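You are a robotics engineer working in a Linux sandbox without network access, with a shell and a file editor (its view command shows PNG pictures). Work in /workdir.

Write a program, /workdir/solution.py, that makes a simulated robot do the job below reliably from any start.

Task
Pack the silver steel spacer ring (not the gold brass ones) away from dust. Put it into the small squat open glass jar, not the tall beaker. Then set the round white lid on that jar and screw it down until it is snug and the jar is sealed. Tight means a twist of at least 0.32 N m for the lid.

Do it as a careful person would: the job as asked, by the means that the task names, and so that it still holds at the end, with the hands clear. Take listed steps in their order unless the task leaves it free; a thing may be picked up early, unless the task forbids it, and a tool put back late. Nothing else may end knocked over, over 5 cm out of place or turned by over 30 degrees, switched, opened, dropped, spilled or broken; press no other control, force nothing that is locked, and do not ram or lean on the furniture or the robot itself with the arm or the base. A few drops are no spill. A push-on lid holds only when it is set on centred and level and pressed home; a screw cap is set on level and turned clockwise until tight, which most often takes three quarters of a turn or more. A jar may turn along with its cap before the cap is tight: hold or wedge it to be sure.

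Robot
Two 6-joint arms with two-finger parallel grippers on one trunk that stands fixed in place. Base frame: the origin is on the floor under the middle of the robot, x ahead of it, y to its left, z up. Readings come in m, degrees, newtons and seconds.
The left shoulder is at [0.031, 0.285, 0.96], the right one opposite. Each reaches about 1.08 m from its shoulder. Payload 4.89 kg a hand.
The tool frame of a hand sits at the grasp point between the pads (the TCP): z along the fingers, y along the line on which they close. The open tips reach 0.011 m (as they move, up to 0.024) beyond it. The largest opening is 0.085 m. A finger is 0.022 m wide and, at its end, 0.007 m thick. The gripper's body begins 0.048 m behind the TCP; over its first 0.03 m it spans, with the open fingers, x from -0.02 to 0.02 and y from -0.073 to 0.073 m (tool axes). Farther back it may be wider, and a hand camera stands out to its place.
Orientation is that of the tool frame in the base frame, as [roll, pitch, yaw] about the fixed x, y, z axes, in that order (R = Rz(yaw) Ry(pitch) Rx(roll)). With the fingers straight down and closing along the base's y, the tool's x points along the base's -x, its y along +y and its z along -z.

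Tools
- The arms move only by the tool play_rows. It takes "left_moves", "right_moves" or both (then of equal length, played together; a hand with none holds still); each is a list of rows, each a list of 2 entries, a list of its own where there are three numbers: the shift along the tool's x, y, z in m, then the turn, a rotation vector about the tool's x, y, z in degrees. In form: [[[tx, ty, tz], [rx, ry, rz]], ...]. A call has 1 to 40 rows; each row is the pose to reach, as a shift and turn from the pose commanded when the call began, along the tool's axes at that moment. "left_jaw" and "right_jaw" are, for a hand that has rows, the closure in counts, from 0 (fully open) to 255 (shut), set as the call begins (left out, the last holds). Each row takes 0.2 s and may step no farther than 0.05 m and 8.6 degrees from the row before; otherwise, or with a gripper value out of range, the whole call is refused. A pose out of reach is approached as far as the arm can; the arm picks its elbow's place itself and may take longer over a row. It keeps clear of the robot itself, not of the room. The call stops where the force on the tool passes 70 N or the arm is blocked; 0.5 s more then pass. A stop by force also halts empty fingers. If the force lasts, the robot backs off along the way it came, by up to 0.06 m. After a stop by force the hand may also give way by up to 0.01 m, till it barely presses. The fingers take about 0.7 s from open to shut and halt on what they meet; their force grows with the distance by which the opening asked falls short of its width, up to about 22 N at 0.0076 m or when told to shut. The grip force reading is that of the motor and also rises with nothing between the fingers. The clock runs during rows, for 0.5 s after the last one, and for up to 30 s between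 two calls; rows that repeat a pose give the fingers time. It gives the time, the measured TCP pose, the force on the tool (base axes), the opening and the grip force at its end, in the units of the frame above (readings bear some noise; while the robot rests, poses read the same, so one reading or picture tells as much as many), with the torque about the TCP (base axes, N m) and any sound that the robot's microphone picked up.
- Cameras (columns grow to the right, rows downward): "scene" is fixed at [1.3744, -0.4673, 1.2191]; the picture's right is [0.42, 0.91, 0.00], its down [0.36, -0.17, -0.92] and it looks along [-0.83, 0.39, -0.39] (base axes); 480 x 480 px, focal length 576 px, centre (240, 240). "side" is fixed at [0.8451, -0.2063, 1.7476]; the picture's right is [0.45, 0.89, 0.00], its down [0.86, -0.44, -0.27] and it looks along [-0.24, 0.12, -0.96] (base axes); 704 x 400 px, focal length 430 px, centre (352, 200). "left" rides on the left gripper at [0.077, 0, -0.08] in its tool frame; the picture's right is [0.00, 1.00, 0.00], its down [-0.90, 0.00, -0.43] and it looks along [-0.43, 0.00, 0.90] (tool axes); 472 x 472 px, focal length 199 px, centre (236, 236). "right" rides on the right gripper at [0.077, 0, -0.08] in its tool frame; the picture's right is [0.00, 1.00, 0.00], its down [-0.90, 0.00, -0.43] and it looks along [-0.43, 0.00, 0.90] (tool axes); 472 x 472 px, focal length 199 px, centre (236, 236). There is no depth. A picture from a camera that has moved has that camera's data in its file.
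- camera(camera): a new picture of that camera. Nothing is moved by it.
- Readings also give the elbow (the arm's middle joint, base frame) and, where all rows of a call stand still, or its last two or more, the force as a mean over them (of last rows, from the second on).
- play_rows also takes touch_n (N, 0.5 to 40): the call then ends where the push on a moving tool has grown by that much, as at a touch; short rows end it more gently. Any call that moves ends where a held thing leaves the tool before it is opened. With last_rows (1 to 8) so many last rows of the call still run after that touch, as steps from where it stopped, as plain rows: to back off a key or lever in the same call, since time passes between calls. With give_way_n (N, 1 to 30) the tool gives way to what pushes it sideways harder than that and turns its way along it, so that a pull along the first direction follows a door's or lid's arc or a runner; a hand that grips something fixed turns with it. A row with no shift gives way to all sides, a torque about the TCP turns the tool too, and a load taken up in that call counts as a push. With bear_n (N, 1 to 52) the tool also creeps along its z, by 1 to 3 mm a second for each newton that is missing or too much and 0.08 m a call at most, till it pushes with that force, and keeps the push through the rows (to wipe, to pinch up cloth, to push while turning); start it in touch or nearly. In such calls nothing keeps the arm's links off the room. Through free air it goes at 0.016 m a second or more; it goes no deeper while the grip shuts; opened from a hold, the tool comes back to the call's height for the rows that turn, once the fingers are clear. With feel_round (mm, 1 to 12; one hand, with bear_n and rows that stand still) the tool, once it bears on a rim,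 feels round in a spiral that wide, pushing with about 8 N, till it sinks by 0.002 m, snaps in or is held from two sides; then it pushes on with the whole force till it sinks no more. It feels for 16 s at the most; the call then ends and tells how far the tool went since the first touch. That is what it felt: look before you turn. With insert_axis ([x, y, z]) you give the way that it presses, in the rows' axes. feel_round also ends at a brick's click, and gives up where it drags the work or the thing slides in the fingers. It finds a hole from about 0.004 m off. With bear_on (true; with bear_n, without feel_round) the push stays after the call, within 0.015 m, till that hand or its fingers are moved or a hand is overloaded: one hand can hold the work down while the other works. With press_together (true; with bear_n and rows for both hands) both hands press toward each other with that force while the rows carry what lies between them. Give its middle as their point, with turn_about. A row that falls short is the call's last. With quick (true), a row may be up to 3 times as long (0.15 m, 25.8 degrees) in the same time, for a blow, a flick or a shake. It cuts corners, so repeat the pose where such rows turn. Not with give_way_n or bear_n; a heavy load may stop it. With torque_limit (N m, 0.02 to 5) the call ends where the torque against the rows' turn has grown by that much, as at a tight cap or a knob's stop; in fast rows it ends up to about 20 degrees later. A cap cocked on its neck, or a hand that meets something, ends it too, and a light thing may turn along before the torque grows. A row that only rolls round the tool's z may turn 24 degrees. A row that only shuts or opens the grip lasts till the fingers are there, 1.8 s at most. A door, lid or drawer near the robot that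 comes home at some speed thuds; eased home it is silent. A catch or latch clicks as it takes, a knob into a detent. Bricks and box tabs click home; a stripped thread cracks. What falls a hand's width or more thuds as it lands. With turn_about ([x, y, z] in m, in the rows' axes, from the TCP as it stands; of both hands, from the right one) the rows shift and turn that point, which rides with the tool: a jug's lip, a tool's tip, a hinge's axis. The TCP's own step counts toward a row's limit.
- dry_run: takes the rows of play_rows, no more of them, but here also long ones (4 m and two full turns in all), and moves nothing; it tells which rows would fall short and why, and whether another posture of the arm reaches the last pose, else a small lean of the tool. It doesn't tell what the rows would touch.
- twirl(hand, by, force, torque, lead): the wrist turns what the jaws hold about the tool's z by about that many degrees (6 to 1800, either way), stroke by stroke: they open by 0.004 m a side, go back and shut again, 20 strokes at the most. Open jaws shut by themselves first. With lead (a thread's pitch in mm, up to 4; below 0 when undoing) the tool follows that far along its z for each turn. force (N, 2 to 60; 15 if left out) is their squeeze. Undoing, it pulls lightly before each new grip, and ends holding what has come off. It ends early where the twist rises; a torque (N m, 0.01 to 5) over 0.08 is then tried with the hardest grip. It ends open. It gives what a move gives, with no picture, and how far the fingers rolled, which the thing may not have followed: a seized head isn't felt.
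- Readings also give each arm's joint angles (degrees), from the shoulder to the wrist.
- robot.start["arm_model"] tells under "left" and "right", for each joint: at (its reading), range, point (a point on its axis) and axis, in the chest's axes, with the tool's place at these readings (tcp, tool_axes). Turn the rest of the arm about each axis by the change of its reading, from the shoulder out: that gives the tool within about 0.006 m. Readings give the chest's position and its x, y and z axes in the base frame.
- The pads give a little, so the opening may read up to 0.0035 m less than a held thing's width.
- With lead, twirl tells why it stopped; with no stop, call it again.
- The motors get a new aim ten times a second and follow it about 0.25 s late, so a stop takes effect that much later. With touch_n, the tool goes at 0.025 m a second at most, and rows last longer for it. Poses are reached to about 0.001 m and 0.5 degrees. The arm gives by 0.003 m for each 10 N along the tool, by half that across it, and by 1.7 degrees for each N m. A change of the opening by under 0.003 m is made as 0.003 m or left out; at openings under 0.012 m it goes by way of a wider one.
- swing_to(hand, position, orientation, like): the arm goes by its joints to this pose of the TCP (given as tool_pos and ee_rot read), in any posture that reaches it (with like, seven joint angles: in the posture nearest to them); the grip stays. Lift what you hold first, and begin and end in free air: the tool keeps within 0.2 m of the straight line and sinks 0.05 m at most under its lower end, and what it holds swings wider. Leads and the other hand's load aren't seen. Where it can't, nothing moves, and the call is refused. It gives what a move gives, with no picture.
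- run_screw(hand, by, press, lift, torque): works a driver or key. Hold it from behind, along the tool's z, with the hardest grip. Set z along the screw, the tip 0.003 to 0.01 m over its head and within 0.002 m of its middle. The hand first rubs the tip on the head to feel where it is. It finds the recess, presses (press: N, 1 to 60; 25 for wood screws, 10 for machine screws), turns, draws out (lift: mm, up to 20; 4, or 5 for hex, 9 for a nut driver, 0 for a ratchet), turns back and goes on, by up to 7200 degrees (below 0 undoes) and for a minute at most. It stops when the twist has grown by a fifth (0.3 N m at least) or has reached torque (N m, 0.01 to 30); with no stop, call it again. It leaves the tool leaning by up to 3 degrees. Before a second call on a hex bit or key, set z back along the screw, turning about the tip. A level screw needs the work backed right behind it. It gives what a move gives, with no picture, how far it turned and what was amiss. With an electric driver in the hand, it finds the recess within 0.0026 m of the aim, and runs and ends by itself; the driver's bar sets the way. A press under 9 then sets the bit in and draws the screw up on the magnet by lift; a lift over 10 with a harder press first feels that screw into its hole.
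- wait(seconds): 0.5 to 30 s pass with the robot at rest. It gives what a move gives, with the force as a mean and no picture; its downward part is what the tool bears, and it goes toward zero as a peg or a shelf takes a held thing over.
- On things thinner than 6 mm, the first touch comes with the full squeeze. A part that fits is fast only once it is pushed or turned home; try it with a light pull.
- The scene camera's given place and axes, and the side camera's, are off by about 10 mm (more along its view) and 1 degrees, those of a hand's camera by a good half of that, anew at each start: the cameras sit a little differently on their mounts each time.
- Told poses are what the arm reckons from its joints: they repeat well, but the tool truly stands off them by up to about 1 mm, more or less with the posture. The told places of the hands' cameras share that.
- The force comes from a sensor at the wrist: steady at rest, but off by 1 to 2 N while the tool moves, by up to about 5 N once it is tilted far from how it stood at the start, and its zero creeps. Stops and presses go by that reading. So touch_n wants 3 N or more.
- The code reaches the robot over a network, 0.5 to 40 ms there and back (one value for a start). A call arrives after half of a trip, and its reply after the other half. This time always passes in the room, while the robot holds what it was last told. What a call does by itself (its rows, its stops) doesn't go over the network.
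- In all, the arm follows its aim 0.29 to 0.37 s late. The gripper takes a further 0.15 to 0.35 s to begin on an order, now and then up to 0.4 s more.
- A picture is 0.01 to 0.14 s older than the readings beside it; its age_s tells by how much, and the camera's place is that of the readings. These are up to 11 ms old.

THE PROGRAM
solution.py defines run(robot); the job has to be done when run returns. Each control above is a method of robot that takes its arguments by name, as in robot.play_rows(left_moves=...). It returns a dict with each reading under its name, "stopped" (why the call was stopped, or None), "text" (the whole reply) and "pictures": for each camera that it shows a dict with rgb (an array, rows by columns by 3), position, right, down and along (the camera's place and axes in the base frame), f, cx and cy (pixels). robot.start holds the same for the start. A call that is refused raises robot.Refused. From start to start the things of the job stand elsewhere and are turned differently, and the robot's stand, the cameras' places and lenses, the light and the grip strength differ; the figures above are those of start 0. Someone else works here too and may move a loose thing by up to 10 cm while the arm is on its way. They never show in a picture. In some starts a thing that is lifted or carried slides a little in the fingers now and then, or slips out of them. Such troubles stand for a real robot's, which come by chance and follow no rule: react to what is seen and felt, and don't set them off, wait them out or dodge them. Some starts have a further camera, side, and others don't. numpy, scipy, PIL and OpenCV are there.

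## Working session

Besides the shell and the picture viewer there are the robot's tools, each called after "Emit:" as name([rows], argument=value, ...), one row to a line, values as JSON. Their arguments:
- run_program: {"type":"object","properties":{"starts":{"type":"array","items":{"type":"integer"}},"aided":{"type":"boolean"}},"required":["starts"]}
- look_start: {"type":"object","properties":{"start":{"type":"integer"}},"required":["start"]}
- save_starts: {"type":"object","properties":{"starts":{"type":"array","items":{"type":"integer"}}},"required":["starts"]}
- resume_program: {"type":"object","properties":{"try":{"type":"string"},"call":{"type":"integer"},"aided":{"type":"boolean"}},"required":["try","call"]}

Start 0 reads:
time: 0.0
left_tool_pos: [0.5302, 0.1818, 1.0844]
left_ee_rot: [180.0, 0.0, 180.0]
left_ft_force: [0.0, 0.0, 0.0]
left_ft_torque: [0.0, 0.0, 0.0]
left_width: 0.0852
left_grip_force: 0.0
left_joint angles: [12.1, 3.0, 0.0, 95.5, 98.5, 90.0, 12.1]
left_elbow: [0.0798, 0.4088, 1.3841]
right_tool_pos: [0.5691, -0.3058, 1.1176]
right_ee_rot: [-180.0, 0.0, -180.0]
right_ft_force: [0.0, 0.0, 0.0]
right_ft_torque: [0.0, 0.0, 0.0]
right_width: 0.0852
right_grip_force: 0.0
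right_joint angles: [-2.2, 1.8, 0.0, 91.9, 93.7, 90.0, -2.2]
right_elbow: [0.073, -0.4139, 1.3849]
chest position: [0.0, -0.0001, 0.9599]
chest axes: [[1.0, -0.0002, 0.0], [0.0002, 1.0, 0.0], [0.0, 0.0, 1.0]]
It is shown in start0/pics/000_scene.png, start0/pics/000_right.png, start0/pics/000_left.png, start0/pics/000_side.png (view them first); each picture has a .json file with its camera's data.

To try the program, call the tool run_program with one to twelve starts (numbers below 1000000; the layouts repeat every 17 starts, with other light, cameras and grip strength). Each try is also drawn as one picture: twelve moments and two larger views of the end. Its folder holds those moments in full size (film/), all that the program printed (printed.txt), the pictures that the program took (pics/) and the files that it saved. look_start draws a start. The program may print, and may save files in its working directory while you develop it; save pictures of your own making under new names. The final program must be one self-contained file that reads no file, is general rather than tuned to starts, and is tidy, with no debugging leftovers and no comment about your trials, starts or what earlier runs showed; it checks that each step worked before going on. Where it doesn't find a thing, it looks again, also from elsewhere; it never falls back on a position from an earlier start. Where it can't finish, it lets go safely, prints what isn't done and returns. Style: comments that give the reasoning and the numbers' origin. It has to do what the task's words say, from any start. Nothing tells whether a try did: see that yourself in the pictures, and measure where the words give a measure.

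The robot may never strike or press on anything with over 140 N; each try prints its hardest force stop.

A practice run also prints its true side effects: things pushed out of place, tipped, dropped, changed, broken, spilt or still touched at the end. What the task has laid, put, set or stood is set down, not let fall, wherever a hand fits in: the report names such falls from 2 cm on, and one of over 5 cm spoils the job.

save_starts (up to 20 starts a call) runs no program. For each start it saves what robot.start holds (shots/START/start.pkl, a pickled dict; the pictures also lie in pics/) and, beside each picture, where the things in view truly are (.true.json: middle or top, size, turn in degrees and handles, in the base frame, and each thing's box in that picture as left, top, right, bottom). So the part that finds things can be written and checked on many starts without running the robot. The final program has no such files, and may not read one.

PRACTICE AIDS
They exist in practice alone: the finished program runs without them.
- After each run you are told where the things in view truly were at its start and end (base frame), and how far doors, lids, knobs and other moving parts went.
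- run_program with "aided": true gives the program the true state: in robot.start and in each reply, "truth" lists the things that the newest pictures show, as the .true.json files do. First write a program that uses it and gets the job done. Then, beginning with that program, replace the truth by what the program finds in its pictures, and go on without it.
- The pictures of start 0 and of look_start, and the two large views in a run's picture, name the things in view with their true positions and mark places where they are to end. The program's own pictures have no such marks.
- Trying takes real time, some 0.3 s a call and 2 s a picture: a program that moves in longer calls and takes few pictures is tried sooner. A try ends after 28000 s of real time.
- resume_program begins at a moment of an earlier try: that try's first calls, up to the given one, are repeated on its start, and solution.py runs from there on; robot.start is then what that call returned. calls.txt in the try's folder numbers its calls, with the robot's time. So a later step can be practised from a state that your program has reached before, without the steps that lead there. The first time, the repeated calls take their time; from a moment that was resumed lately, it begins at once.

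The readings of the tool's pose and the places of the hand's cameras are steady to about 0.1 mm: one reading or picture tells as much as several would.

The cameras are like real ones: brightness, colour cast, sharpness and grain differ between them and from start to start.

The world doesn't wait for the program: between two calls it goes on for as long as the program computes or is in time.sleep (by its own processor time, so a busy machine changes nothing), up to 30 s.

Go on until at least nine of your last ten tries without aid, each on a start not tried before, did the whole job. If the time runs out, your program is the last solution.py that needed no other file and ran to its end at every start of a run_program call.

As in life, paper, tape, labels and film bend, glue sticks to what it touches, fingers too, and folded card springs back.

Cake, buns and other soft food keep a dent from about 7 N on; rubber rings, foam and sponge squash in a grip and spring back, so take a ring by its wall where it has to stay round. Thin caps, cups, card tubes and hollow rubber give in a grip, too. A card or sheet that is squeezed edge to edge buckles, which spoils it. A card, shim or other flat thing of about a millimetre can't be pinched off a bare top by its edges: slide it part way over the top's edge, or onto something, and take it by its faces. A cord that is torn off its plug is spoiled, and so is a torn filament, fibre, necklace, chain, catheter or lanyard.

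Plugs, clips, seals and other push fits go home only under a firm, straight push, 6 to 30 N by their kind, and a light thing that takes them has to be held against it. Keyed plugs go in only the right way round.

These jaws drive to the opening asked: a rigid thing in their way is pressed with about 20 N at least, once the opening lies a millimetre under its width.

```bash
cd /workdir; ls -laR . | head -50; cat start0/pics/*.json
```

```text
.:
total 16
drwxr-xr-x  4 agent agent 4096 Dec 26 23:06 .
drwxr-xr-x 22 root  root  4096 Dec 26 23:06 ..
drwxr-xr-x  2 agent agent 4096 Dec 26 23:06 pics
drwxr-xr-x  3 agent agent 4096 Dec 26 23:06 start0

./pics:
total 8
drwxr-xr-x 2 agent agent 4096 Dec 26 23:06 .
drwxr-xr-x 4 agent agent 4096 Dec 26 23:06 ..

./start0:
total 12
drwxr-xr-x 3 agent agent 4096 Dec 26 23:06 .
drwxr-xr-x 4 agent agent 4096 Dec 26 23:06 ..
drwxr-xr-x 2 agent agent 4096 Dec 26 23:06 pics

./start0/pics:
total 1296
drwxr-xr-x 2 agent agent   4096 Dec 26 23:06 .
drwxr-xr-x 3 agent agent   4096 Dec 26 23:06 ..
-rw-r--r-- 1 agent agent    195 Jan  1  1970 000_left.json
-rw-r--r-- 1 agent agent 315857 Jan  1  1970 000_left.png
-rw-r--r-- 1 agent agent    197 Jan  1  1970 000_right.json
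-rw-r--r-- 1 agent agent 282581 Jan  1  1970 000_right.png
-rw-r--r-- 1 agent agent    197 Jan  1  1970 000_scene.json
-rw-r--r-- 1 agent agent 290545 Jan  1  1970 000_scene.png
-rw-r--r-- 1 agent agent    198 Jan  1  1970 000_side.json
-rw-r--r-- 1 agent agent 409175 Jan  1  1970 000_side.png
{"position": [0.4531, 0.1814, 1.165], "right": [0.0018, 1.0, -0.0004], "down": [0.9031, -0.0015, 0.4295], "along": [0.4295, -0.001, -0.9031], "f": 199.3, "cx": 236.0, "cy": 236.0, "age_s": 0.051}{"position": [0.4926, -0.3054, 1.1978], "right": [0.0016, 1.0, 0.0004], "down": [0.9032, -0.0015, 0.4293], "along": [0.4293, -0.0004, -0.9032], "f": 199.3, "cx": 236.0, "cy": 236.0, "age_s": 0.042}{"position": [1.3744, -0.4673, 1.2191], "right": [0.4218, 0.9067, 0.0], "down": [0.3552, -0.1652, -0.9201], "along": [-0.8342, 0.388, -0.3918], "f": 576.0, "cx": 240.0, "cy": 240.0, "age_s": 0.054}{"position": [0.8451, -0.2063, 1.7476], "right": [0.4533, 0.8914, 0.0], "down": [0.8577, -0.4361, -0.2725], "along": [-0.2429, 0.1235, -0.9622], "f": 429.8, "cx": 352.0, "cy": 200.0, "age_s": 0.051}
```

View /workdir/start0/pics/000_scene.png

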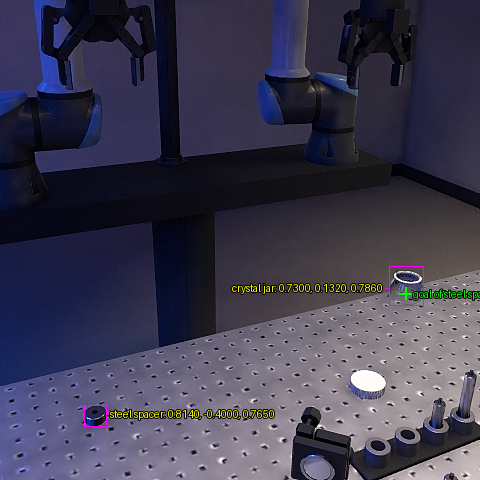

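View /workdir/start0/pics/000_right.png

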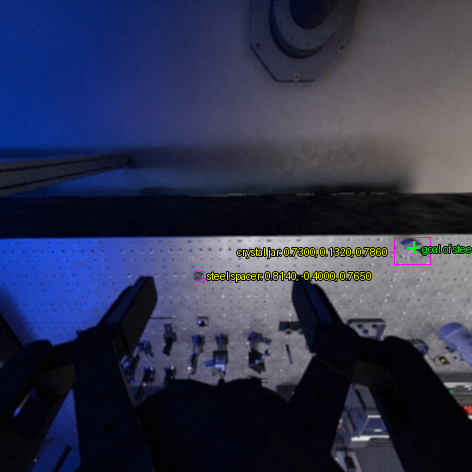

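View /workdir/start0/pics/000_left.png

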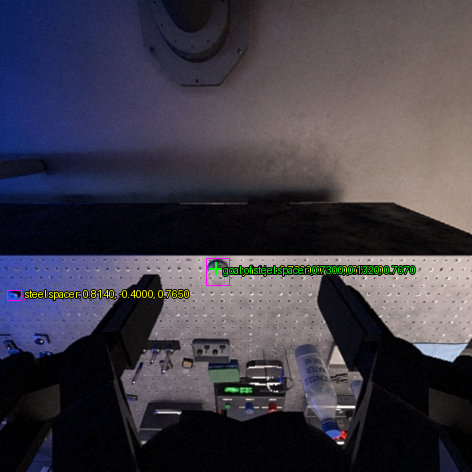

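View /workdir/start0/pics/000_side.png

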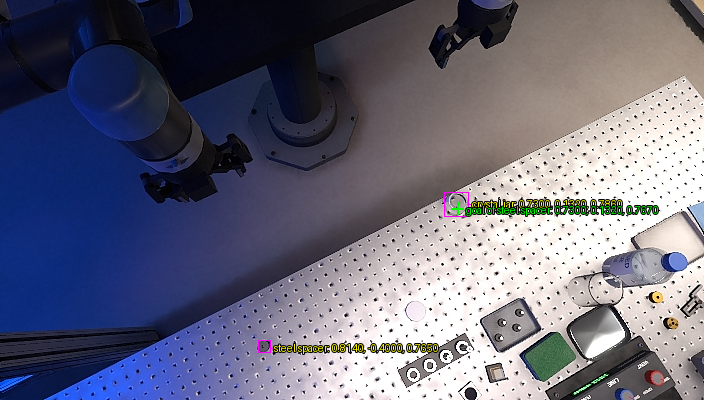

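Emit:
save_starts(starts=[0,1,2,3,4,5,6,7,8,9,10,11,12,13,14,15,16,17,18,19])

```text
shots/0: start.pkl, pics/000_scene.true.json, pics/000_right.true.json, pics/000_left.true.json, pics/000_side.true.json
shots/1: start.pkl, pics/000_scene.true.json, pics/000_right.true.json, pics/000_left.true.json, pics/000_side.true.json
shots/2: start.pkl, pics/000_scene.true.json, pics/000_right.true.json, pics/000_left.true.json, pics/000_side.true.json
shots/3: start.pkl, pics/000_scene.true.json, pics/000_right.true.json, pics/000_left.true.json, pics/000_side.true.json
shots/4: start.pkl, pics/000_scene.true.json, pics/000_right.true.json, pics/000_left.true.json, pics/000_side.true.json
shots/5: start.pkl, pics/000_scene.true.json, pics/000_right.true.json, pics/000_left.true.json, pics/000_side.true.json
shots/6: start.pkl, pics/000_scene.true.json, pics/000_right.true.json, pics/000_left.true.json, pics/000_side.true.json
shots/7: start.pkl, pics/000_scene.true.json, pics/000_right.true.json, pics/000_left.true.json, pics/000_side.true.json
shots/8: start.pkl, pics/000_scene.true.json, pics/000_right.true.json, pics/000_left.true.json, pics/000_side.true.json
shots/9: start.pkl, pics/000_scene.true.json, pics/000_right.true.json, pics/000_left.true.json, pics/000_side.true.json
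shots/10: start.pkl, pics/000_scene.true.json, pics/000_right.true.json, pics/000_left.true.json, pics/000_side.true.json
shots/11: start.pkl, pics/000_scene.true.json, pics/000_right.true.json, pics/000_left.true.json, pics/000_side.true.json
shots/12: start.pkl, pics/000_scene.true.json, pics/000_right.true.json, pics/000_left.true.json, pics/000_side.true.json
shots/13: start.pkl, pics/000_scene.true.json, pics/000_right.true.json, pics/000_left.true.json, pics/000_side.true.json
shots/14: start.pkl, pics/000_scene.true.json, pics/000_right.true.json, pics/000_left.true.json, pics/000_side.true.json
shots/15: start.pkl, pics/000_scene.true.json, pics/000_right.true.json, pics/000_left.true.json, pics/000_side.true.json
shots/16: start.pkl, pics/000_scene.true.json, pics/000_right.true.json, pics/000_left.true.json, pics/000_side.true.json
shots/17: start.pkl, pics/000_scene.true.json, pics/000_right.true.json, pics/000_left.true.json, pics/000_side.true.json
shots/18: start.pkl, pics/000_scene.true.json, pics/000_right.true.json, pics/000_left.true.json, pics/000_side.true.json
shots/19: start.pkl, pics/000_scene.true.json, pics/000_right.true.json, pics/000_left.true.json, pics/000_side.true.json
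```

```bash
cd /workdir; ls -R shots/0; cat shots/0/pics/*.true.json; python3 -c "
import pickle
d=pickle.load(open('shots/0/start.pkl','rb'))
for k,v in d.items():
    if k=='pictures':
        for c,p in v.items(): print(c,{a:(b.shape if a=='rgb' else b) for a,b in p.items()})
    else: print(k,v)
"; nproc; free -g; python3 --version; pip list 2>/dev/null
```

```text
shots/0:
pics
start.pkl

shots/0/pics:
000_left.json
000_left.png
000_left.true.json
000_right.json
000_right.png
000_right.true.json
000_scene.json
000_scene.png
000_scene.true.json
000_side.json
000_side.png
000_side.true.json
{"time_s": 0.0, "things": [{"name": "steel spacer", "centre": [0.814, -0.4, 0.765], "size": [0.025, 0.025, 0.011], "yaw": 159.0, "tilt": 0, "foot_top_z": [0.76, 0.771], "box": [7, 290, 21, 300]}, {"name": "crystal jar", "centre": [0.73, 0.132, 0.786], "size": [0.052, 0.052, 0.053], "yaw": -114.0, "tilt": 0, "foot_top_z": [0.76, 0.813], "box": [206, 258, 229, 285]}]}{"time_s": 0.0, "things": [{"name": "steel spacer", "centre": [0.814, -0.4, 0.765], "size": [0.025, 0.025, 0.011], "yaw": 159.0, "tilt": 0, "foot_top_z": [0.76, 0.771], "box": [193, 271, 203, 281]}, {"name": "crystal jar", "centre": [0.73, 0.132, 0.786], "size": [0.052, 0.052, 0.053], "yaw": -114.0, "tilt": 0, "foot_top_z": [0.76, 0.813], "box": [394, 237, 430, 264]}]}{"time_s": 0.0, "things": [{"name": "steel spacer", "centre": [0.814, -0.4, 0.765], "size": [0.025, 0.025, 0.011], "yaw": 159.0, "tilt": 0, "foot_top_z": [0.76, 0.771], "box": [84, 405, 106, 426]}, {"name": "crystal jar", "centre": [0.73, 0.132, 0.786], "size": [0.052, 0.052, 0.053], "yaw": -114.0, "tilt": 0, "foot_top_z": [0.76, 0.813], "box": [389, 266, 423, 305]}]}{"time_s": 0.0, "things": [{"name": "steel spacer", "centre": [0.814, -0.4, 0.765], "size":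 [0.025, 0.025, 0.011], "yaw": 159.0, "tilt": 0, "foot_top_z": [0.76, 0.771], "box": [258, 340, 270, 352]}, {"name": "crystal jar", "centre": [0.73, 0.132, 0.786], "size": [0.052, 0.052, 0.053], "yaw": -114.0, "tilt": 0, "foot_top_z": [0.76, 0.813], "box": [444, 192, 468, 216]}]}stopped None
text time: 0.0
left_tool_pos: [0.5302, 0.1818, 1.0844]
left_ee_rot: [180.0, 0.0, 180.0]
left_ft_force: [0.0, 0.0, 0.0]
left_ft_torque: [0.0, 0.0, 0.0]
left_width: 0.0852
left_grip_force: 0.0
left_joint angles: [12.1, 3.0, 0.0, 95.5, 98.5, 90.0, 12.1]
left_elbow: [0.0798, 0.4088, 1.3841]
right_tool_pos: [0.5691, -0.3058, 1.1176]
right_ee_rot: [-180.0, 0.0, -180.0]
right_ft_force: [0.0, 0.0, 0.0]
right_ft_torque: [0.0, 0.0, 0.0]
right_width: 0.0852
right_grip_force: 0.0
right_joint angles: [-2.2, 1.8, 0.0, 91.9, 93.7, 90.0, -2.2]
right_elbow: [0.073, -0.4139, 1.3849]
chest position: [0.0, -0.0001, 0.9599]
chest axes: [[1.0, -0.0002, 0.0], [0.0002, 1.0, 0.0], [0.0, 0.0, 1.0]]
time 0.0
left_tool_pos [0.5302, 0.1818, 1.0844]
left_ee_rot [180.0, 0.0, 180.0]
left_ft_force [0.0, 0.0, 0.0]
left_ft_torque [0.0, 0.0, 0.0]
left_width 0.0852
left_grip_force 0.0
left_joint angles [12.1, 3.0, 0.0, 95.5, 98.5, 90.0, 12.1]
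left_elbow [0.0798, 0.4088, 1.3841]
right_tool_pos [0.5691, -0.3058, 1.1176]
right_ee_rot [-180.0, 0.0, -180.0]
right_ft_force [0.0, 0.0, 0.0]
right_ft_torque [0.0, 0.0, 0.0]
right_width 0.0852
right_grip_force 0.0
right_joint angles [-2.2, 1.8, 0.0, 91.9, 93.7, 90.0, -2.2]
right_elbow [0.073, -0.4139, 1.3849]
chest position [0.0, -0.0001, 0.9599]
chest axes [[1.0, -0.0002, 0.0], [0.0002, 1.0, 0.0], [0.0, 0.0, 1.0]]
scene {'position': array([ 1.3744, -0.4673,  1.2191]), 'right': array([0.4218, 0.9067, 0.    ]), 'down': array([ 0.3552, -0.1652, -0.9201]), 'along': array([-0.8342,  0.388 , -0.3918]), 'f': 576.0, 'cx': 240.0, 'cy': 240.0, 'age_s': 0.054, 'rgb': (480, 480, 3)}
right {'position': array([ 0.4926, -0.3054,  1.1978]), 'right': array([1.6e-03, 1.0e+00, 4.0e-04]), 'down': array([ 0.9032, -0.0015,  0.4293]), 'along': array([ 4.293e-01, -4.000e-04, -9.032e-01]), 'f': 199.3, 'cx': 236.0, 'cy': 236.0, 'age_s': 0.042, 'rgb': (472, 472, 3)}
left {'position': array([0.4531, 0.1814, 1.165 ]), 'right': array([ 1.8e-03,  1.0e+00, -4.0e-04]), 'down': array([ 0.9031, -0.0015,  0.4295]), 'along': array([ 0.4295, -0.001 , -0.9031]), 'f': 199.3, 'cx': 236.0, 'cy': 236.0, 'age_s': 0.051, 'rgb': (472, 472, 3)}
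side {'position': array([ 0.8451, -0.2063,  1.7476]), 'right': array([0.4533, 0.8914, 0.    ]), 'down': array([ 0.8577, -0.4361, -0.2725]), 'along': array([-0.2429,  0.1235, -0.9622]), 'f': 429.8, 'cx': 352.0, 'cy': 200.0, 'age_s': 0.051, 'rgb': (400, 704, 3)}
arm_model {'left': {'at': [12.11, 2.95, 0.0, 95.54, 98.51, 89.99, 12.09], 'range': [[-170.0, 170.0], [-95.0, 112.0], [0.0, 0.0], [2.0, 164.0], [-66.0, 273.0], [-170.0, 170.0], [-175.0, 175.0]], 'point': [[0.06, 0.42, 0.0], [0.0311, 0.2851, 0.0], [0.0311, 0.2851, 0.0], [0.0799, 0.4086, 0.4244], [0.459, 0.3273, 0.3665], [0.4324, 0.2031, 0.3665], [0.5302, 0.1821, 0.2666]], 'axis': [[0.0, 0.0, -1.0], [0.2097, 0.9778, 0.0], [0.0, 0.0, 0.0], [0.2097, 0.9778, 0.0], [-0.2097, -0.9778, 0.0], [0.9778, -0.2097, 0.0003], [-0.0002, 0.0003, 1.0]], 'slides': [False, False, False, False, False, False, False], 'tcp': [0.5302, 0.182, 0.1245], 'tool_axes': [[-1.0, 0.0003, -0.0002], [0.0003, 1.0, -0.0003], [0.0002, -0.0003, -1.0]]}, 'right': {'at': [-2.23, 1.78, 0.0, 91.88, 93.67, 89.97, -2.21], 'range': [[-170.0, 170.0], [-95.0, 112.0], [0.0, 0.0], [2.0, 164.0], [-66.0, 273.0], [-170.0, 170.0], [-175.0, 175.0]], 'point': [[0.06, -0.42, 0.0], [0.0654, -0.2821, 0.0], [0.0654, -0.2821, 0.0], [0.0735, -0.4135, 0.4248], [0.4644, -0.4288, 0.3997], [0.4693, -0.3019, 0.3997], [0.5693, -0.3057, 0.2997]], 'axis': [[0.0, 0.0, 1.0], [0.039, 0.9992, 0.0], [0.0, 0.0, 0.0], [0.039, 0.9992, 0.0], [-0.039, -0.9992, 0.0], [-0.9992, 0.039, 0.0], [0.0001, 0.0006, -1.0]], 'slides': [False, False, False, False, False, False, False], 'tcp': [0.5693, -0.3056, 0.1577], 'tool_axes': [[-1.0, 0.0005, -0.0001], [0.0005, 1.0, 0.0006], [0.0001, 0.0006, -1.0]]}}
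2
               total        used        free      shared  buff/cache   available
Mem:               3           0           3           0           0           3
Swap:              0           0           0
Python 3.13.15
```

```bash
cd /workdir; python3 -c "
import pickle,json,glob,numpy as np
np.set_printoptions(precision=3,suppress=True)
for s in range(20):
    d=pickle.load(open(f'shots/{s}/start.pkl','rb'))
    th={}
    for f in glob.glob(f'shots/{s}/pics/*.true.json'):
        for t in json.load(open(f))['things']: th[t['name']]=t
    print(s,d['left_tool_pos'],d['right_tool_pos'],d['chest position'],list(d['pictures']), d['pictures']['scene']['position'],d['pictures']['scene']['f'],d['pictures']['scene']['rgb'].shape,d['pictures']['left']['f'],d['pictures']['left']['rgb'].shape)
    for t in th.values(): print('    ',t['name'],t['centre'],t['size'],t['foot_top_z'])
"
python3 -c "
import cv2,scipy,numpy,PIL;print(cv2.__version__,scipy.__version__,numpy.__version__,PIL.__version__)"; python3 -c "import torch" ; python3 -c "import sklearn"; python3 -c "import matplotlib"; which gcc
```

```text
0 [0.5302, 0.1818, 1.0844] [0.5691, -0.3058, 1.1176] [0.0, -0.0001, 0.9599] ['scene', 'right', 'left', 'side'] [ 1.374 -0.467  1.219] 576.0 (480, 480, 3) 199.3 (472, 472, 3)
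     steel spacer [0.814, -0.4, 0.765] [0.025, 0.025, 0.011] [0.76, 0.771]
     crystal jar [0.73, 0.132, 0.786] [0.052, 0.052, 0.053] [0.76, 0.813]
1 [0.5557, 0.318, 1.1127] [0.6735, -0.2322, 1.0324] [0.0001, -0.0, 0.9601] ['scene', 'right', 'left', 'side'] [0.24  0.632 1.161] 659.4 (480, 480, 3) 199.3 (472, 472, 3)
     steel spacer [0.81, 0.083, 0.765] [0.025, 0.025, 0.011] [0.76, 0.771]
     crystal jar [0.895, 0.172, 0.786] [0.052, 0.052, 0.053] [0.76, 0.813]
4.12.0 1.16.1 2.3.5 12.3.0Traceback (most recent call last):
  File "<string>", line 10, in <module>
    for t in th.values(): print('    ',t['name'],t['centre'],t['size'],t['foot_top_z'])
                                                             ~^^^^^^^^
KeyError: 'size'
Traceback (most recent call last):
  File "<string>", line 1, in <module>
    import torch
ModuleNotFoundError: No module named 'torch'
Traceback (most recent call last):
  File "<string>", line 1, in <module>
    import sklearn
ModuleNotFoundError: No module named 'sklearn'
Traceback (most recent call last):
  File "<string>", line 1, in <module>
    import matplotlib
ModuleNotFoundError: No module named 'matplotlib'
which: no gcc in (/usr/local/sbin:/usr/local/bin:/usr/sbin:/usr/bin:/sbin:/bin)
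```

```bash
cd /workdir; mkdir -p v; python3 -c "
import cv2,numpy as np
for cam in ['scene','side']:
  ims=[cv2.imread(f'shots/{s}/pics/000_{cam}.png') for s in range(20)]
  for s,i in enumerate(ims): cv2.putText(i,str(s),(5,25),0,0.9,(0,255,0),2)
  if cam=='scene':
    for k in range(2):
      sub=ims[k*9:k*9+9]
      cv2.imwrite(f'v/scene{k}.png',np.vstack([np.hstack(sub[r*3:r*3+3]) for r in range(3)]))
  else:
    for k in range(3):
      sub=ims[k*6:k*6+6]
      cv2.imwrite(f'v/side{k}.png',np.vstack([np.hstack(sub[r*2:r*2+2]) for r in range(3)]))
"
```

```text
(no output)
```

```bash
cd /workdir; python3 -c "
import pickle,json,glob,numpy as np
np.set_printoptions(precision=3,suppress=True)
for s in range(20):
    d=pickle.load(open(f'shots/{s}/start.pkl','rb'))
    th={}
    for f in glob.glob(f'shots/{s}/pics/*.true.json'):
        for t in json.load(open(f))['things']: th[t['name']]=t
    print(s,d['left_tool_pos'],d['right_tool_pos'],d['chest position'],list(d['pictures']), d['pictures']['scene']['position'],d['pictures']['scene']['f'],d['pictures']['scene']['rgb'].shape,d['pictures']['left']['f'],d['pictures']['left']['rgb'].shape)
    for t in th.values(): t.pop('box',0); print('    ',t)
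"

```

```text
0 [0.5302, 0.1818, 1.0844] [0.5691, -0.3058, 1.1176] [0.0, -0.0001, 0.9599] ['scene', 'right', 'left', 'side'] [ 1.374 -0.467  1.219] 576.0 (480, 480, 3) 199.3 (472, 472, 3)
     {'name': 'steel spacer', 'centre': [0.814, -0.4, 0.765], 'size': [0.025, 0.025, 0.011], 'yaw': 159.0, 'tilt': 0, 'foot_top_z': [0.76, 0.771]}
     {'name': 'crystal jar', 'centre': [0.73, 0.132, 0.786], 'size': [0.052, 0.052, 0.053], 'yaw': -114.0, 'tilt': 0, 'foot_top_z': [0.76, 0.813]}
1 [0.5557, 0.318, 1.1127] [0.6735, -0.2322, 1.0324] [0.0001, -0.0, 0.9601] ['scene', 'right', 'left', 'side'] [0.24  0.632 1.161] 659.4 (480, 480, 3) 199.3 (472, 472, 3)
     {'name': 'steel spacer', 'centre': [0.81, 0.083, 0.765], 'size': [0.025, 0.025, 0.011], 'yaw': 175.0, 'tilt': 0, 'foot_top_z': [0.76, 0.771]}
     {'name': 'crystal jar', 'centre': [0.895, 0.172, 0.786], 'size': [0.052, 0.052, 0.053], 'yaw': -150.0, 'tilt': 0, 'foot_top_z': [0.76, 0.813]}
     {'name': 'upper mirror knob', 'centre': [1.067, -0.182, 0.862], 'handles': [[1.067, -0.182, 0.862]], 'moves': 'turns', 'axis': [0.71, -0.71, 0.0], 'pivot': [1.067, -0.182, 0.862], 'now': 0.0, 'shut_open': [0.0, 120.0]}
     {'name': 'lid', 'centre': [0.95, -0.02, 0.766], 'size': [0.044, 0.044, 0.013], 'yaw': -90.0, 'tilt': 0, 'foot_top_z': [0.76, 0.773]}
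2 [0.5309, 0.1804, 1.053] [0.6496, -0.2456, 1.0607] [0.0002, -0.0, 0.9601] ['scene', 'right', 'left', 'side'] [ 1.196 -0.545  1.085] 635.9 (480, 480, 3) 199.3 (472, 472, 3)
     {'name': 'steel spacer', 'centre': [0.752, -0.091, 0.765], 'size': [0.025, 0.025, 0.011], 'yaw': 114.0, 'tilt': 0, 'foot_top_z': [0.76, 0.771]}
     {'name': 'crystal jar', 'centre': [0.801, 0.032, 0.786], 'size': [0.052, 0.052, 0.053], 'yaw': 120.0, 'tilt': 0, 'foot_top_z': [0.76, 0.813]}
     {'name': 'upper mirror knob', 'centre': [1.017, -0.132, 0.862], 'handles': [[1.017, -0.132, 0.862]], 'moves': 'turns', 'axis': [0.71, -0.71, 0.0], 'pivot': [1.017, -0.132, 0.862], 'now': 0.0, 'shut_open': [0.0, 120.0]}
     {'name': 'cured mirror', 'centre': [0.983, -0.3, 0.768], 'size': [0.035, 0.035, 0.017], 'yaw': -98.0, 'tilt': 0, 'foot_top_z': [0.76, 0.777]}
3 [0.5389, 0.1555, 1.1069] [0.5436, -0.354, 1.0942] [-0.0001, -0.0, 0.9598] ['scene', 'right', 'left', 'side'] [1.13  0.554 1.201] 542.4 (480, 480, 3) 199.3 (472, 472, 3)
     {'name': 'steel spacer', 'centre': [0.802, -0.276, 0.765], 'size': [0.025, 0.025, 0.011], 'yaw': 43.0, 'tilt': 0, 'foot_top_z': [0.76, 0.771]}
     {'name': 'crystal jar', 'centre': [0.924, -0.121, 0.786], 'size': [0.052, 0.052, 0.053], 'yaw': 81.0, 'tilt': 0, 'foot_top_z': [0.76, 0.813]}
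4 [0.6107, 0.3069, 1.0603] [0.5167, -0.2166, 1.1091] [-0.0001, -0.0, 0.9601] ['scene', 'right', 'left', 'side'] [ 1.21  -0.568  1.179] 571.6 (480, 480, 3) 199.3 (472, 472, 3)
     {'name': 'steel spacer', 'centre': [0.78, -0.084, 0.765], 'size': [0.025, 0.025, 0.011], 'yaw': -83.0, 'tilt': 0, 'foot_top_z': [0.76, 0.771]}
     {'name': 'crystal jar', 'centre': [0.81, 0.025, 0.786], 'size': [0.052, 0.052, 0.053], 'yaw': 100.0, 'tilt': 0, 'foot_top_z': [0.76, 0.813]}
5 [0.5101, 0.4275, 1.0351] [0.5565, -0.0651, 1.0427] [0.0001, 0.0, 0.9599] ['scene', 'right', 'left', 'side'] [1.031 0.475 1.291] 491.3 (480, 480, 3) 199.3 (472, 472, 3)
     {'name': 'steel spacer', 'centre': [0.588, -0.1, 0.765], 'size': [0.025, 0.025, 0.011], 'yaw': -19.0, 'tilt': 0, 'foot_top_z': [0.76, 0.771]}
     {'name': 'crystal jar', 'centre': [0.246, 0.15, 0.786], 'size': [0.052, 0.052, 0.053], 'yaw': 131.0, 'tilt': 0, 'foot_top_z': [0.76, 0.813]}
     {'name': 'lid', 'centre': [0.535, 0.585, 0.943], 'size': [0.036, 0.036, 0.016], 'yaw': -90.0, 'tilt': 0, 'foot_top_z': [0.935, 0.951]}
     {'name': 'upper mirror knob', 'centre': [0.517, -0.032, 0.862], 'handles': [[0.517, -0.032, 0.862]], 'moves': 'turns', 'axis': [0.71, -0.71, 0.0], 'pivot': [0.517, -0.032, 0.862], 'now': 0.0, 'shut_open': [0.0, 120.0]}
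     {'name': 'lower mirror knob', 'centre': [0.541, -0.008, 0.828], 'handles': [[0.541, -0.008, 0.828]], 'moves': 'turns', 'axis': [0.71, -0.71, 0.0], 'pivot': [0.541, -0.008, 0.828], 'now': 0.0, 'shut_open': [0.0, 120.0]}
     {'name': 'lab beaker', 'centre': [0.535, 0.49, 0.807], 'size': [0.075, 0.071, 0.095], 'yaw': -90.0, 'tilt': 0, 'foot_top_z': [0.76, 0.855]}
     {'name': 'waveplate lever', 'centre': [0.564, -0.229, 0.854], 'handles': [[0.579, -0.229, 0.891]], 'moves': 'turns', 'axis': [0.0, -1.0, 0.0], 'pivot': [0.56, -0.22, 0.845], 'now': -0.0, 'shut_open': [0.0, 46.0]}
     {'name': 'deionised water bottle', 'centre': [0.535, 0.585, 0.854], 'size': [0.074, 0.074, 0.188], 'yaw': -90.0, 'tilt': 0, 'foot_top_z': [0.76, 0.948]}
     {'name': 'thumbscrew', 'centre': [0.508, 0.287, 0.775], 'size': [0.018, 0.018, 0.022], 'yaw': -90.0, 'tilt': 0, 'foot_top_z': [0.764, 0.786]}
     {'name': 'medium optical post', 'centre': [0.6, 0.07, 0.79], 'size': [0.013, 0.013, 0.06], 'yaw': -90.0, 'tilt': 0, 'foot_top_z': [0.76, 0.82]}
     {'name': 'sensor dust cap', 'centre': [0.771, -0.051, 0.845], 'size': [0.039, 0.039, 0.012], 'yaw': -90.0, 'tilt': 90, 'foot_top_z': [0.825, 0.864]}
     {'name': 'acrylic cleaner dish', 'centre': [0.621, 0.463, 0.772], 'size': [0.122, 0.09, 0.024], 'yaw': -90.0, 'tilt': 0, 'foot_top_z': [0.76, 0.784]}
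     {'name': 'wiping sponge', 'centre': [0.61, 0.335, 0.776], 'corners': [[0.644, 0.293, 0.763], [0.636, 0.382, 0.763], [0.576, 0.377, 0.777], [0.584, 0.288, 0.789]], 'top_z': 0.792}
     {'name': 'screw tray', 'centre': [0.52, 0.3, 0.771], 'size': [0.11, 0.08, 0.022], 'yaw': -90.0, 'tilt': 0, 'foot_top_z': [0.76, 0.782]}
6 [0.5259, 0.1941, 1.0272] [0.3982, -0.6296, 1.057] [-0.0002, 0.0, 0.9599] ['scene', 'right', 'left', 'side'] [ 1.174 -0.976  1.266] 404.4 (480, 480, 3) 199.3 (472, 472, 3)
     {'name': 'steel spacer', 'centre': [0.969, -0.378, 0.765], 'size': [0.025, 0.025, 0.011], 'yaw': 160.0, 'tilt': 0, 'foot_top_z': [0.76, 0.771]}
     {'name': 'crystal jar', 'centre': [0.807, 0.077, 0.786], 'size': [0.052, 0.052, 0.053], 'yaw': -142.0, 'tilt': 0, 'foot_top_z': [0.76, 0.813]}
7 [0.5994, 0.2453, 1.0597] [0.5802, -0.1916, 1.1091] [0.0001, -0.0001, 0.9601] ['scene', 'right', 'left', 'side'] [ 1.35  -0.396  1.204] 644.1 (480, 480, 3) 199.3 (472, 472, 3)
     {'name': 'steel spacer', 'centre': [0.795, -0.254, 0.765], 'size': [0.025, 0.025, 0.011], 'yaw': -78.0, 'tilt': 0, 'foot_top_z': [0.76, 0.771]}
     {'name': 'crystal jar', 'centre': [0.815, 0.098, 0.786], 'size': [0.052, 0.052, 0.053], 'yaw': 19.0, 'tilt': 0, 'foot_top_z': [0.76, 0.813]}
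8 [0.3826, 0.5214, 1.0914] [0.5594, 0.0305, 1.0374] [-0.0003, -0.0, 0.96] ['scene', 'right', 'left', 'side'] [1.357 0.028 1.246] 376.7 (480, 480, 3) 199.3 (472, 472, 3)
     {'name': 'steel spacer', 'centre': [0.961, 0.631, 0.765], 'size': [0.025, 0.025, 0.011], 'yaw': -15.0, 'tilt': 0, 'foot_top_z': [0.76, 0.771]}
     {'name': 'crystal jar', 'centre': [0.594, 0.59, 0.786], 'size': [0.052, 0.052, 0.053], 'yaw': 158.0, 'tilt': 0, 'foot_top_z': [0.76, 0.813]}
9 [0.5546, 0.2867, 1.1068] [0.5911, -0.2196, 1.0687] [0.0001, -0.0001, 0.96] ['scene', 'right', 'left', 'side'] [ 1.44  -0.311  1.09 ] 623.0 (480, 480, 3) 199.3 (472, 472, 3)
     {'name': 'steel spacer', 'centre': [0.907, -0.165, 0.765], 'size': [0.025, 0.025, 0.011], 'yaw': 14.0, 'tilt': 0, 'foot_top_z': [0.76, 0.771]}
     {'name': 'crystal jar', 'centre': [0.791, 0.223, 0.786], 'size': [0.052, 0.052, 0.053], 'yaw': -9.0, 'tilt': 0, 'foot_top_z': [0.76, 0.813]}
10 [0.5436, 0.3451, 1.0239] [0.5261, -0.1908, 1.1315] [-0.0001, -0.0001, 0.96] ['scene', 'right', 'left', 'side'] [0.92  0.86  1.109] 589.0 (480, 480, 3) 199.3 (472, 472, 3)
     {'name': 'steel spacer', 'centre': [0.929, -0.075, 0.765], 'size': [0.025, 0.025, 0.011], 'yaw': -118.0, 'tilt': 0, 'foot_top_z': [0.76, 0.771]}
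     {'name': 'crystal jar', 'centre': [0.798, 0.199, 0.786], 'size': [0.052, 0.052, 0.053], 'yaw': -177.0, 'tilt': 0, 'foot_top_z': [0.76, 0.813]}
11 [0.5987, 0.3118, 1.035] [0.5501, -0.1065, 1.1125] [-0.0002, -0.0, 0.96] ['scene', 'right', 'left', 'side'] [ 1.13  -0.606  1.161] 507.4 (480, 480, 3) 199.3 (472, 472, 3)
     {'name': 'steel spacer', 'centre': [0.908, -0.154, 0.765], 'size': [0.025, 0.025, 0.011], 'yaw': 51.0, 'tilt': 0, 'foot_top_z': [0.76, 0.771]}
     {'name': 'crystal jar', 'centre': [0.983, 0.333, 0.786], 'size': [0.052, 0.052, 0.053], 'yaw': -131.0, 'tilt': 0, 'foot_top_z': [0.76, 0.813]}
12 [0.5462, 0.3061, 1.0434] [0.6258, -0.2661, 1.0929] [-0.0, 0.0, 0.9601] ['scene', 'right', 'left', 'side'] [ 0.289 -0.633  1.11 ] 548.4 (480, 480, 3) 199.3 (472, 472, 3)
     {'name': 'steel spacer', 'centre': [0.892, -0.197, 0.765], 'size': [0.025, 0.025, 0.011], 'yaw': -159.0, 'tilt': 0, 'foot_top_z': [0.76, 0.771]}
     {'name': 'crystal jar', 'centre': [0.76, 0.183, 0.786], 'size': [0.052, 0.052, 0.053], 'yaw': 0.0, 'tilt': 0, 'foot_top_z': [0.76, 0.813]}
13 [0.5529, 0.2247, 1.0445] [0.5251, -0.1952, 1.107] [-0.0001, 0.0001, 0.96] ['scene', 'right', 'left', 'side'] [1.301 0.526 1.126] 612.3 (480, 480, 3) 199.3 (472, 472, 3)
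     {'name': 'steel spacer', 'centre': [0.829, -0.194, 0.765], 'size': [0.025, 0.025, 0.011], 'yaw': -169.0, 'tilt': 0, 'foot_top_z': [0.76, 0.771]}
     {'name': 'crystal jar', 'centre': [0.946, 0.084, 0.786], 'size': [0.052, 0.052, 0.053], 'yaw': 105.0, 'tilt': 0, 'foot_top_z': [0.76, 0.813]}
14 [0.5862, 0.1535, 1.1261] [0.5559, -0.2973, 1.0257] [-0.0002, 0.0001, 0.9599] ['scene', 'right', 'left', 'side'] [1.308 0.223 1.252] 610.7 (480, 480, 3) 199.3 (472, 472, 3)
     {'name': 'steel spacer', 'centre': [0.771, -0.244, 0.765], 'size': [0.025, 0.025, 0.011], 'yaw': 102.0, 'tilt': 0, 'foot_top_z': [0.76, 0.771]}
     {'name': 'crystal jar', 'centre': [0.745, 0.009, 0.786], 'size': [0.052, 0.052, 0.053], 'yaw': 132.0, 'tilt': 0, 'foot_top_z': [0.76, 0.813]}
15 [0.5442, 0.1354, 1.1093] [0.6077, -0.3576, 1.0366] [0.0001, 0.0002, 0.9602] ['scene', 'right', 'left', 'side'] [ 1.454 -0.119  1.131] 659.4 (480, 480, 3) 199.3 (472, 472, 3)
     {'name': 'steel spacer', 'centre': [0.855, -0.22, 0.765], 'size': [0.025, 0.025, 0.011], 'yaw': -133.0, 'tilt': 0, 'foot_top_z': [0.76, 0.771]}
     {'name': 'crystal jar', 'centre': [0.762, -0.023, 0.786], 'size': [0.052, 0.052, 0.053], 'yaw': -119.0, 'tilt': 0, 'foot_top_z': [0.76, 0.813]}
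16 [0.5709, 0.2695, 1.0258] [0.5246, -0.1985, 1.1067] [-0.0002, -0.0001, 0.9601] ['scene', 'right', 'left', 'side'] [ 1.407 -0.284  1.176] 633.9 (480, 480, 3) 199.3 (472, 472, 3)
     {'name': 'steel spacer', 'centre': [0.826, 0.079, 0.765], 'size': [0.025, 0.025, 0.011], 'yaw': -123.0, 'tilt': 0, 'foot_top_z': [0.76, 0.771]}
     {'name': 'crystal jar', 'centre': [0.898, 0.129, 0.786], 'size': [0.052, 0.052, 0.053], 'yaw': 49.0, 'tilt': 0, 'foot_top_z': [0.76, 0.813]}
17 [0.641, 0.2742, 1.0786] [0.5312, -0.1783, 1.0633] [0.0, 0.0001, 0.96] ['scene', 'right', 'left', 'side'] [1.091 0.652 1.152] 598.8 (480, 480, 3) 199.3 (472, 472, 3)
     {'name': 'steel spacer', 'centre': [0.814, -0.4, 0.765], 'size': [0.025, 0.025, 0.011], 'yaw': 159.0, 'tilt': 0, 'foot_top_z': [0.76, 0.771]}
     {'name': 'crystal jar', 'centre': [0.73, 0.132, 0.786], 'size': [0.052, 0.052, 0.053], 'yaw': -114.0, 'tilt': 0, 'foot_top_z': [0.76, 0.813]}
     {'name': 'lid', 'centre': [1.035, 0.385, 0.943], 'size': [0.036, 0.036, 0.016], 'yaw': -90.0, 'tilt': 0, 'foot_top_z': [0.935, 0.951]}
18 [0.5625, 0.2895, 1.0404] [0.5342, -0.1706, 1.0859] [0.0001, -0.0, 0.96] ['scene', 'right', 'left', 'side'] [ 1.28  -0.417  1.237] 551.2 (480, 480, 3) 199.3 (472, 472, 3)
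     {'name': 'steel spacer', 'centre': [0.81, 0.083, 0.765], 'size': [0.025, 0.025, 0.011], 'yaw': 175.0, 'tilt': 0, 'foot_top_z': [0.76, 0.771]}
     {'name': 'crystal jar', 'centre': [0.895, 0.172, 0.786], 'size': [0.052, 0.052, 0.053], 'yaw': -150.0, 'tilt': 0, 'foot_top_z': [0.76, 0.813]}
19 [0.6731, 0.2505, 1.035] [0.5128, -0.2265, 1.0326] [-0.0, -0.0, 0.9598] ['scene', 'right', 'left', 'side'] [1.27  0.418 1.223] 659.4 (480, 480, 3) 199.3 (472, 472, 3)
     {'name': 'steel spacer', 'centre': [0.752, -0.091, 0.765], 'size': [0.025, 0.025, 0.011], 'yaw': 114.0, 'tilt': 0, 'foot_top_z': [0.76, 0.771]}
     {'name': 'crystal jar', 'centre': [0.801, 0.032, 0.786], 'size': [0.052, 0.052, 0.053], 'yaw': 120.0, 'tilt': 0, 'foot_top_z': [0.76, 0.813]}
     {'name': 'lid', 'centre': [1.035, 0.485, 0.943], 'size': [0.036, 0.036, 0.016], 'yaw': -90.0, 'tilt': 0, 'foot_top_z': [0.935, 0.951]}
     {'name': 'thumbscrew', 'centre': [1.032, 0.21, 0.775], 'size': [0.018, 0.018, 0.022], 'yaw': -90.0, 'tilt': 0, 'foot_top_z': [0.764, 0.786]}
     {'name': 'screw tray', 'centre': [1.02, 0.2, 0.771], 'size': [0.11, 0.08, 0.022], 'yaw': -90.0, 'tilt': 0, 'foot_top_z': [0.76, 0.782]}
     {'name': 'long optical post', 'centre': [1.01, 0.08, 0.803], 'size': [0.013, 0.013, 0.075], 'yaw': -90.0, 'tilt': 0, 'foot_top_z': [0.766, 0.841]}
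```

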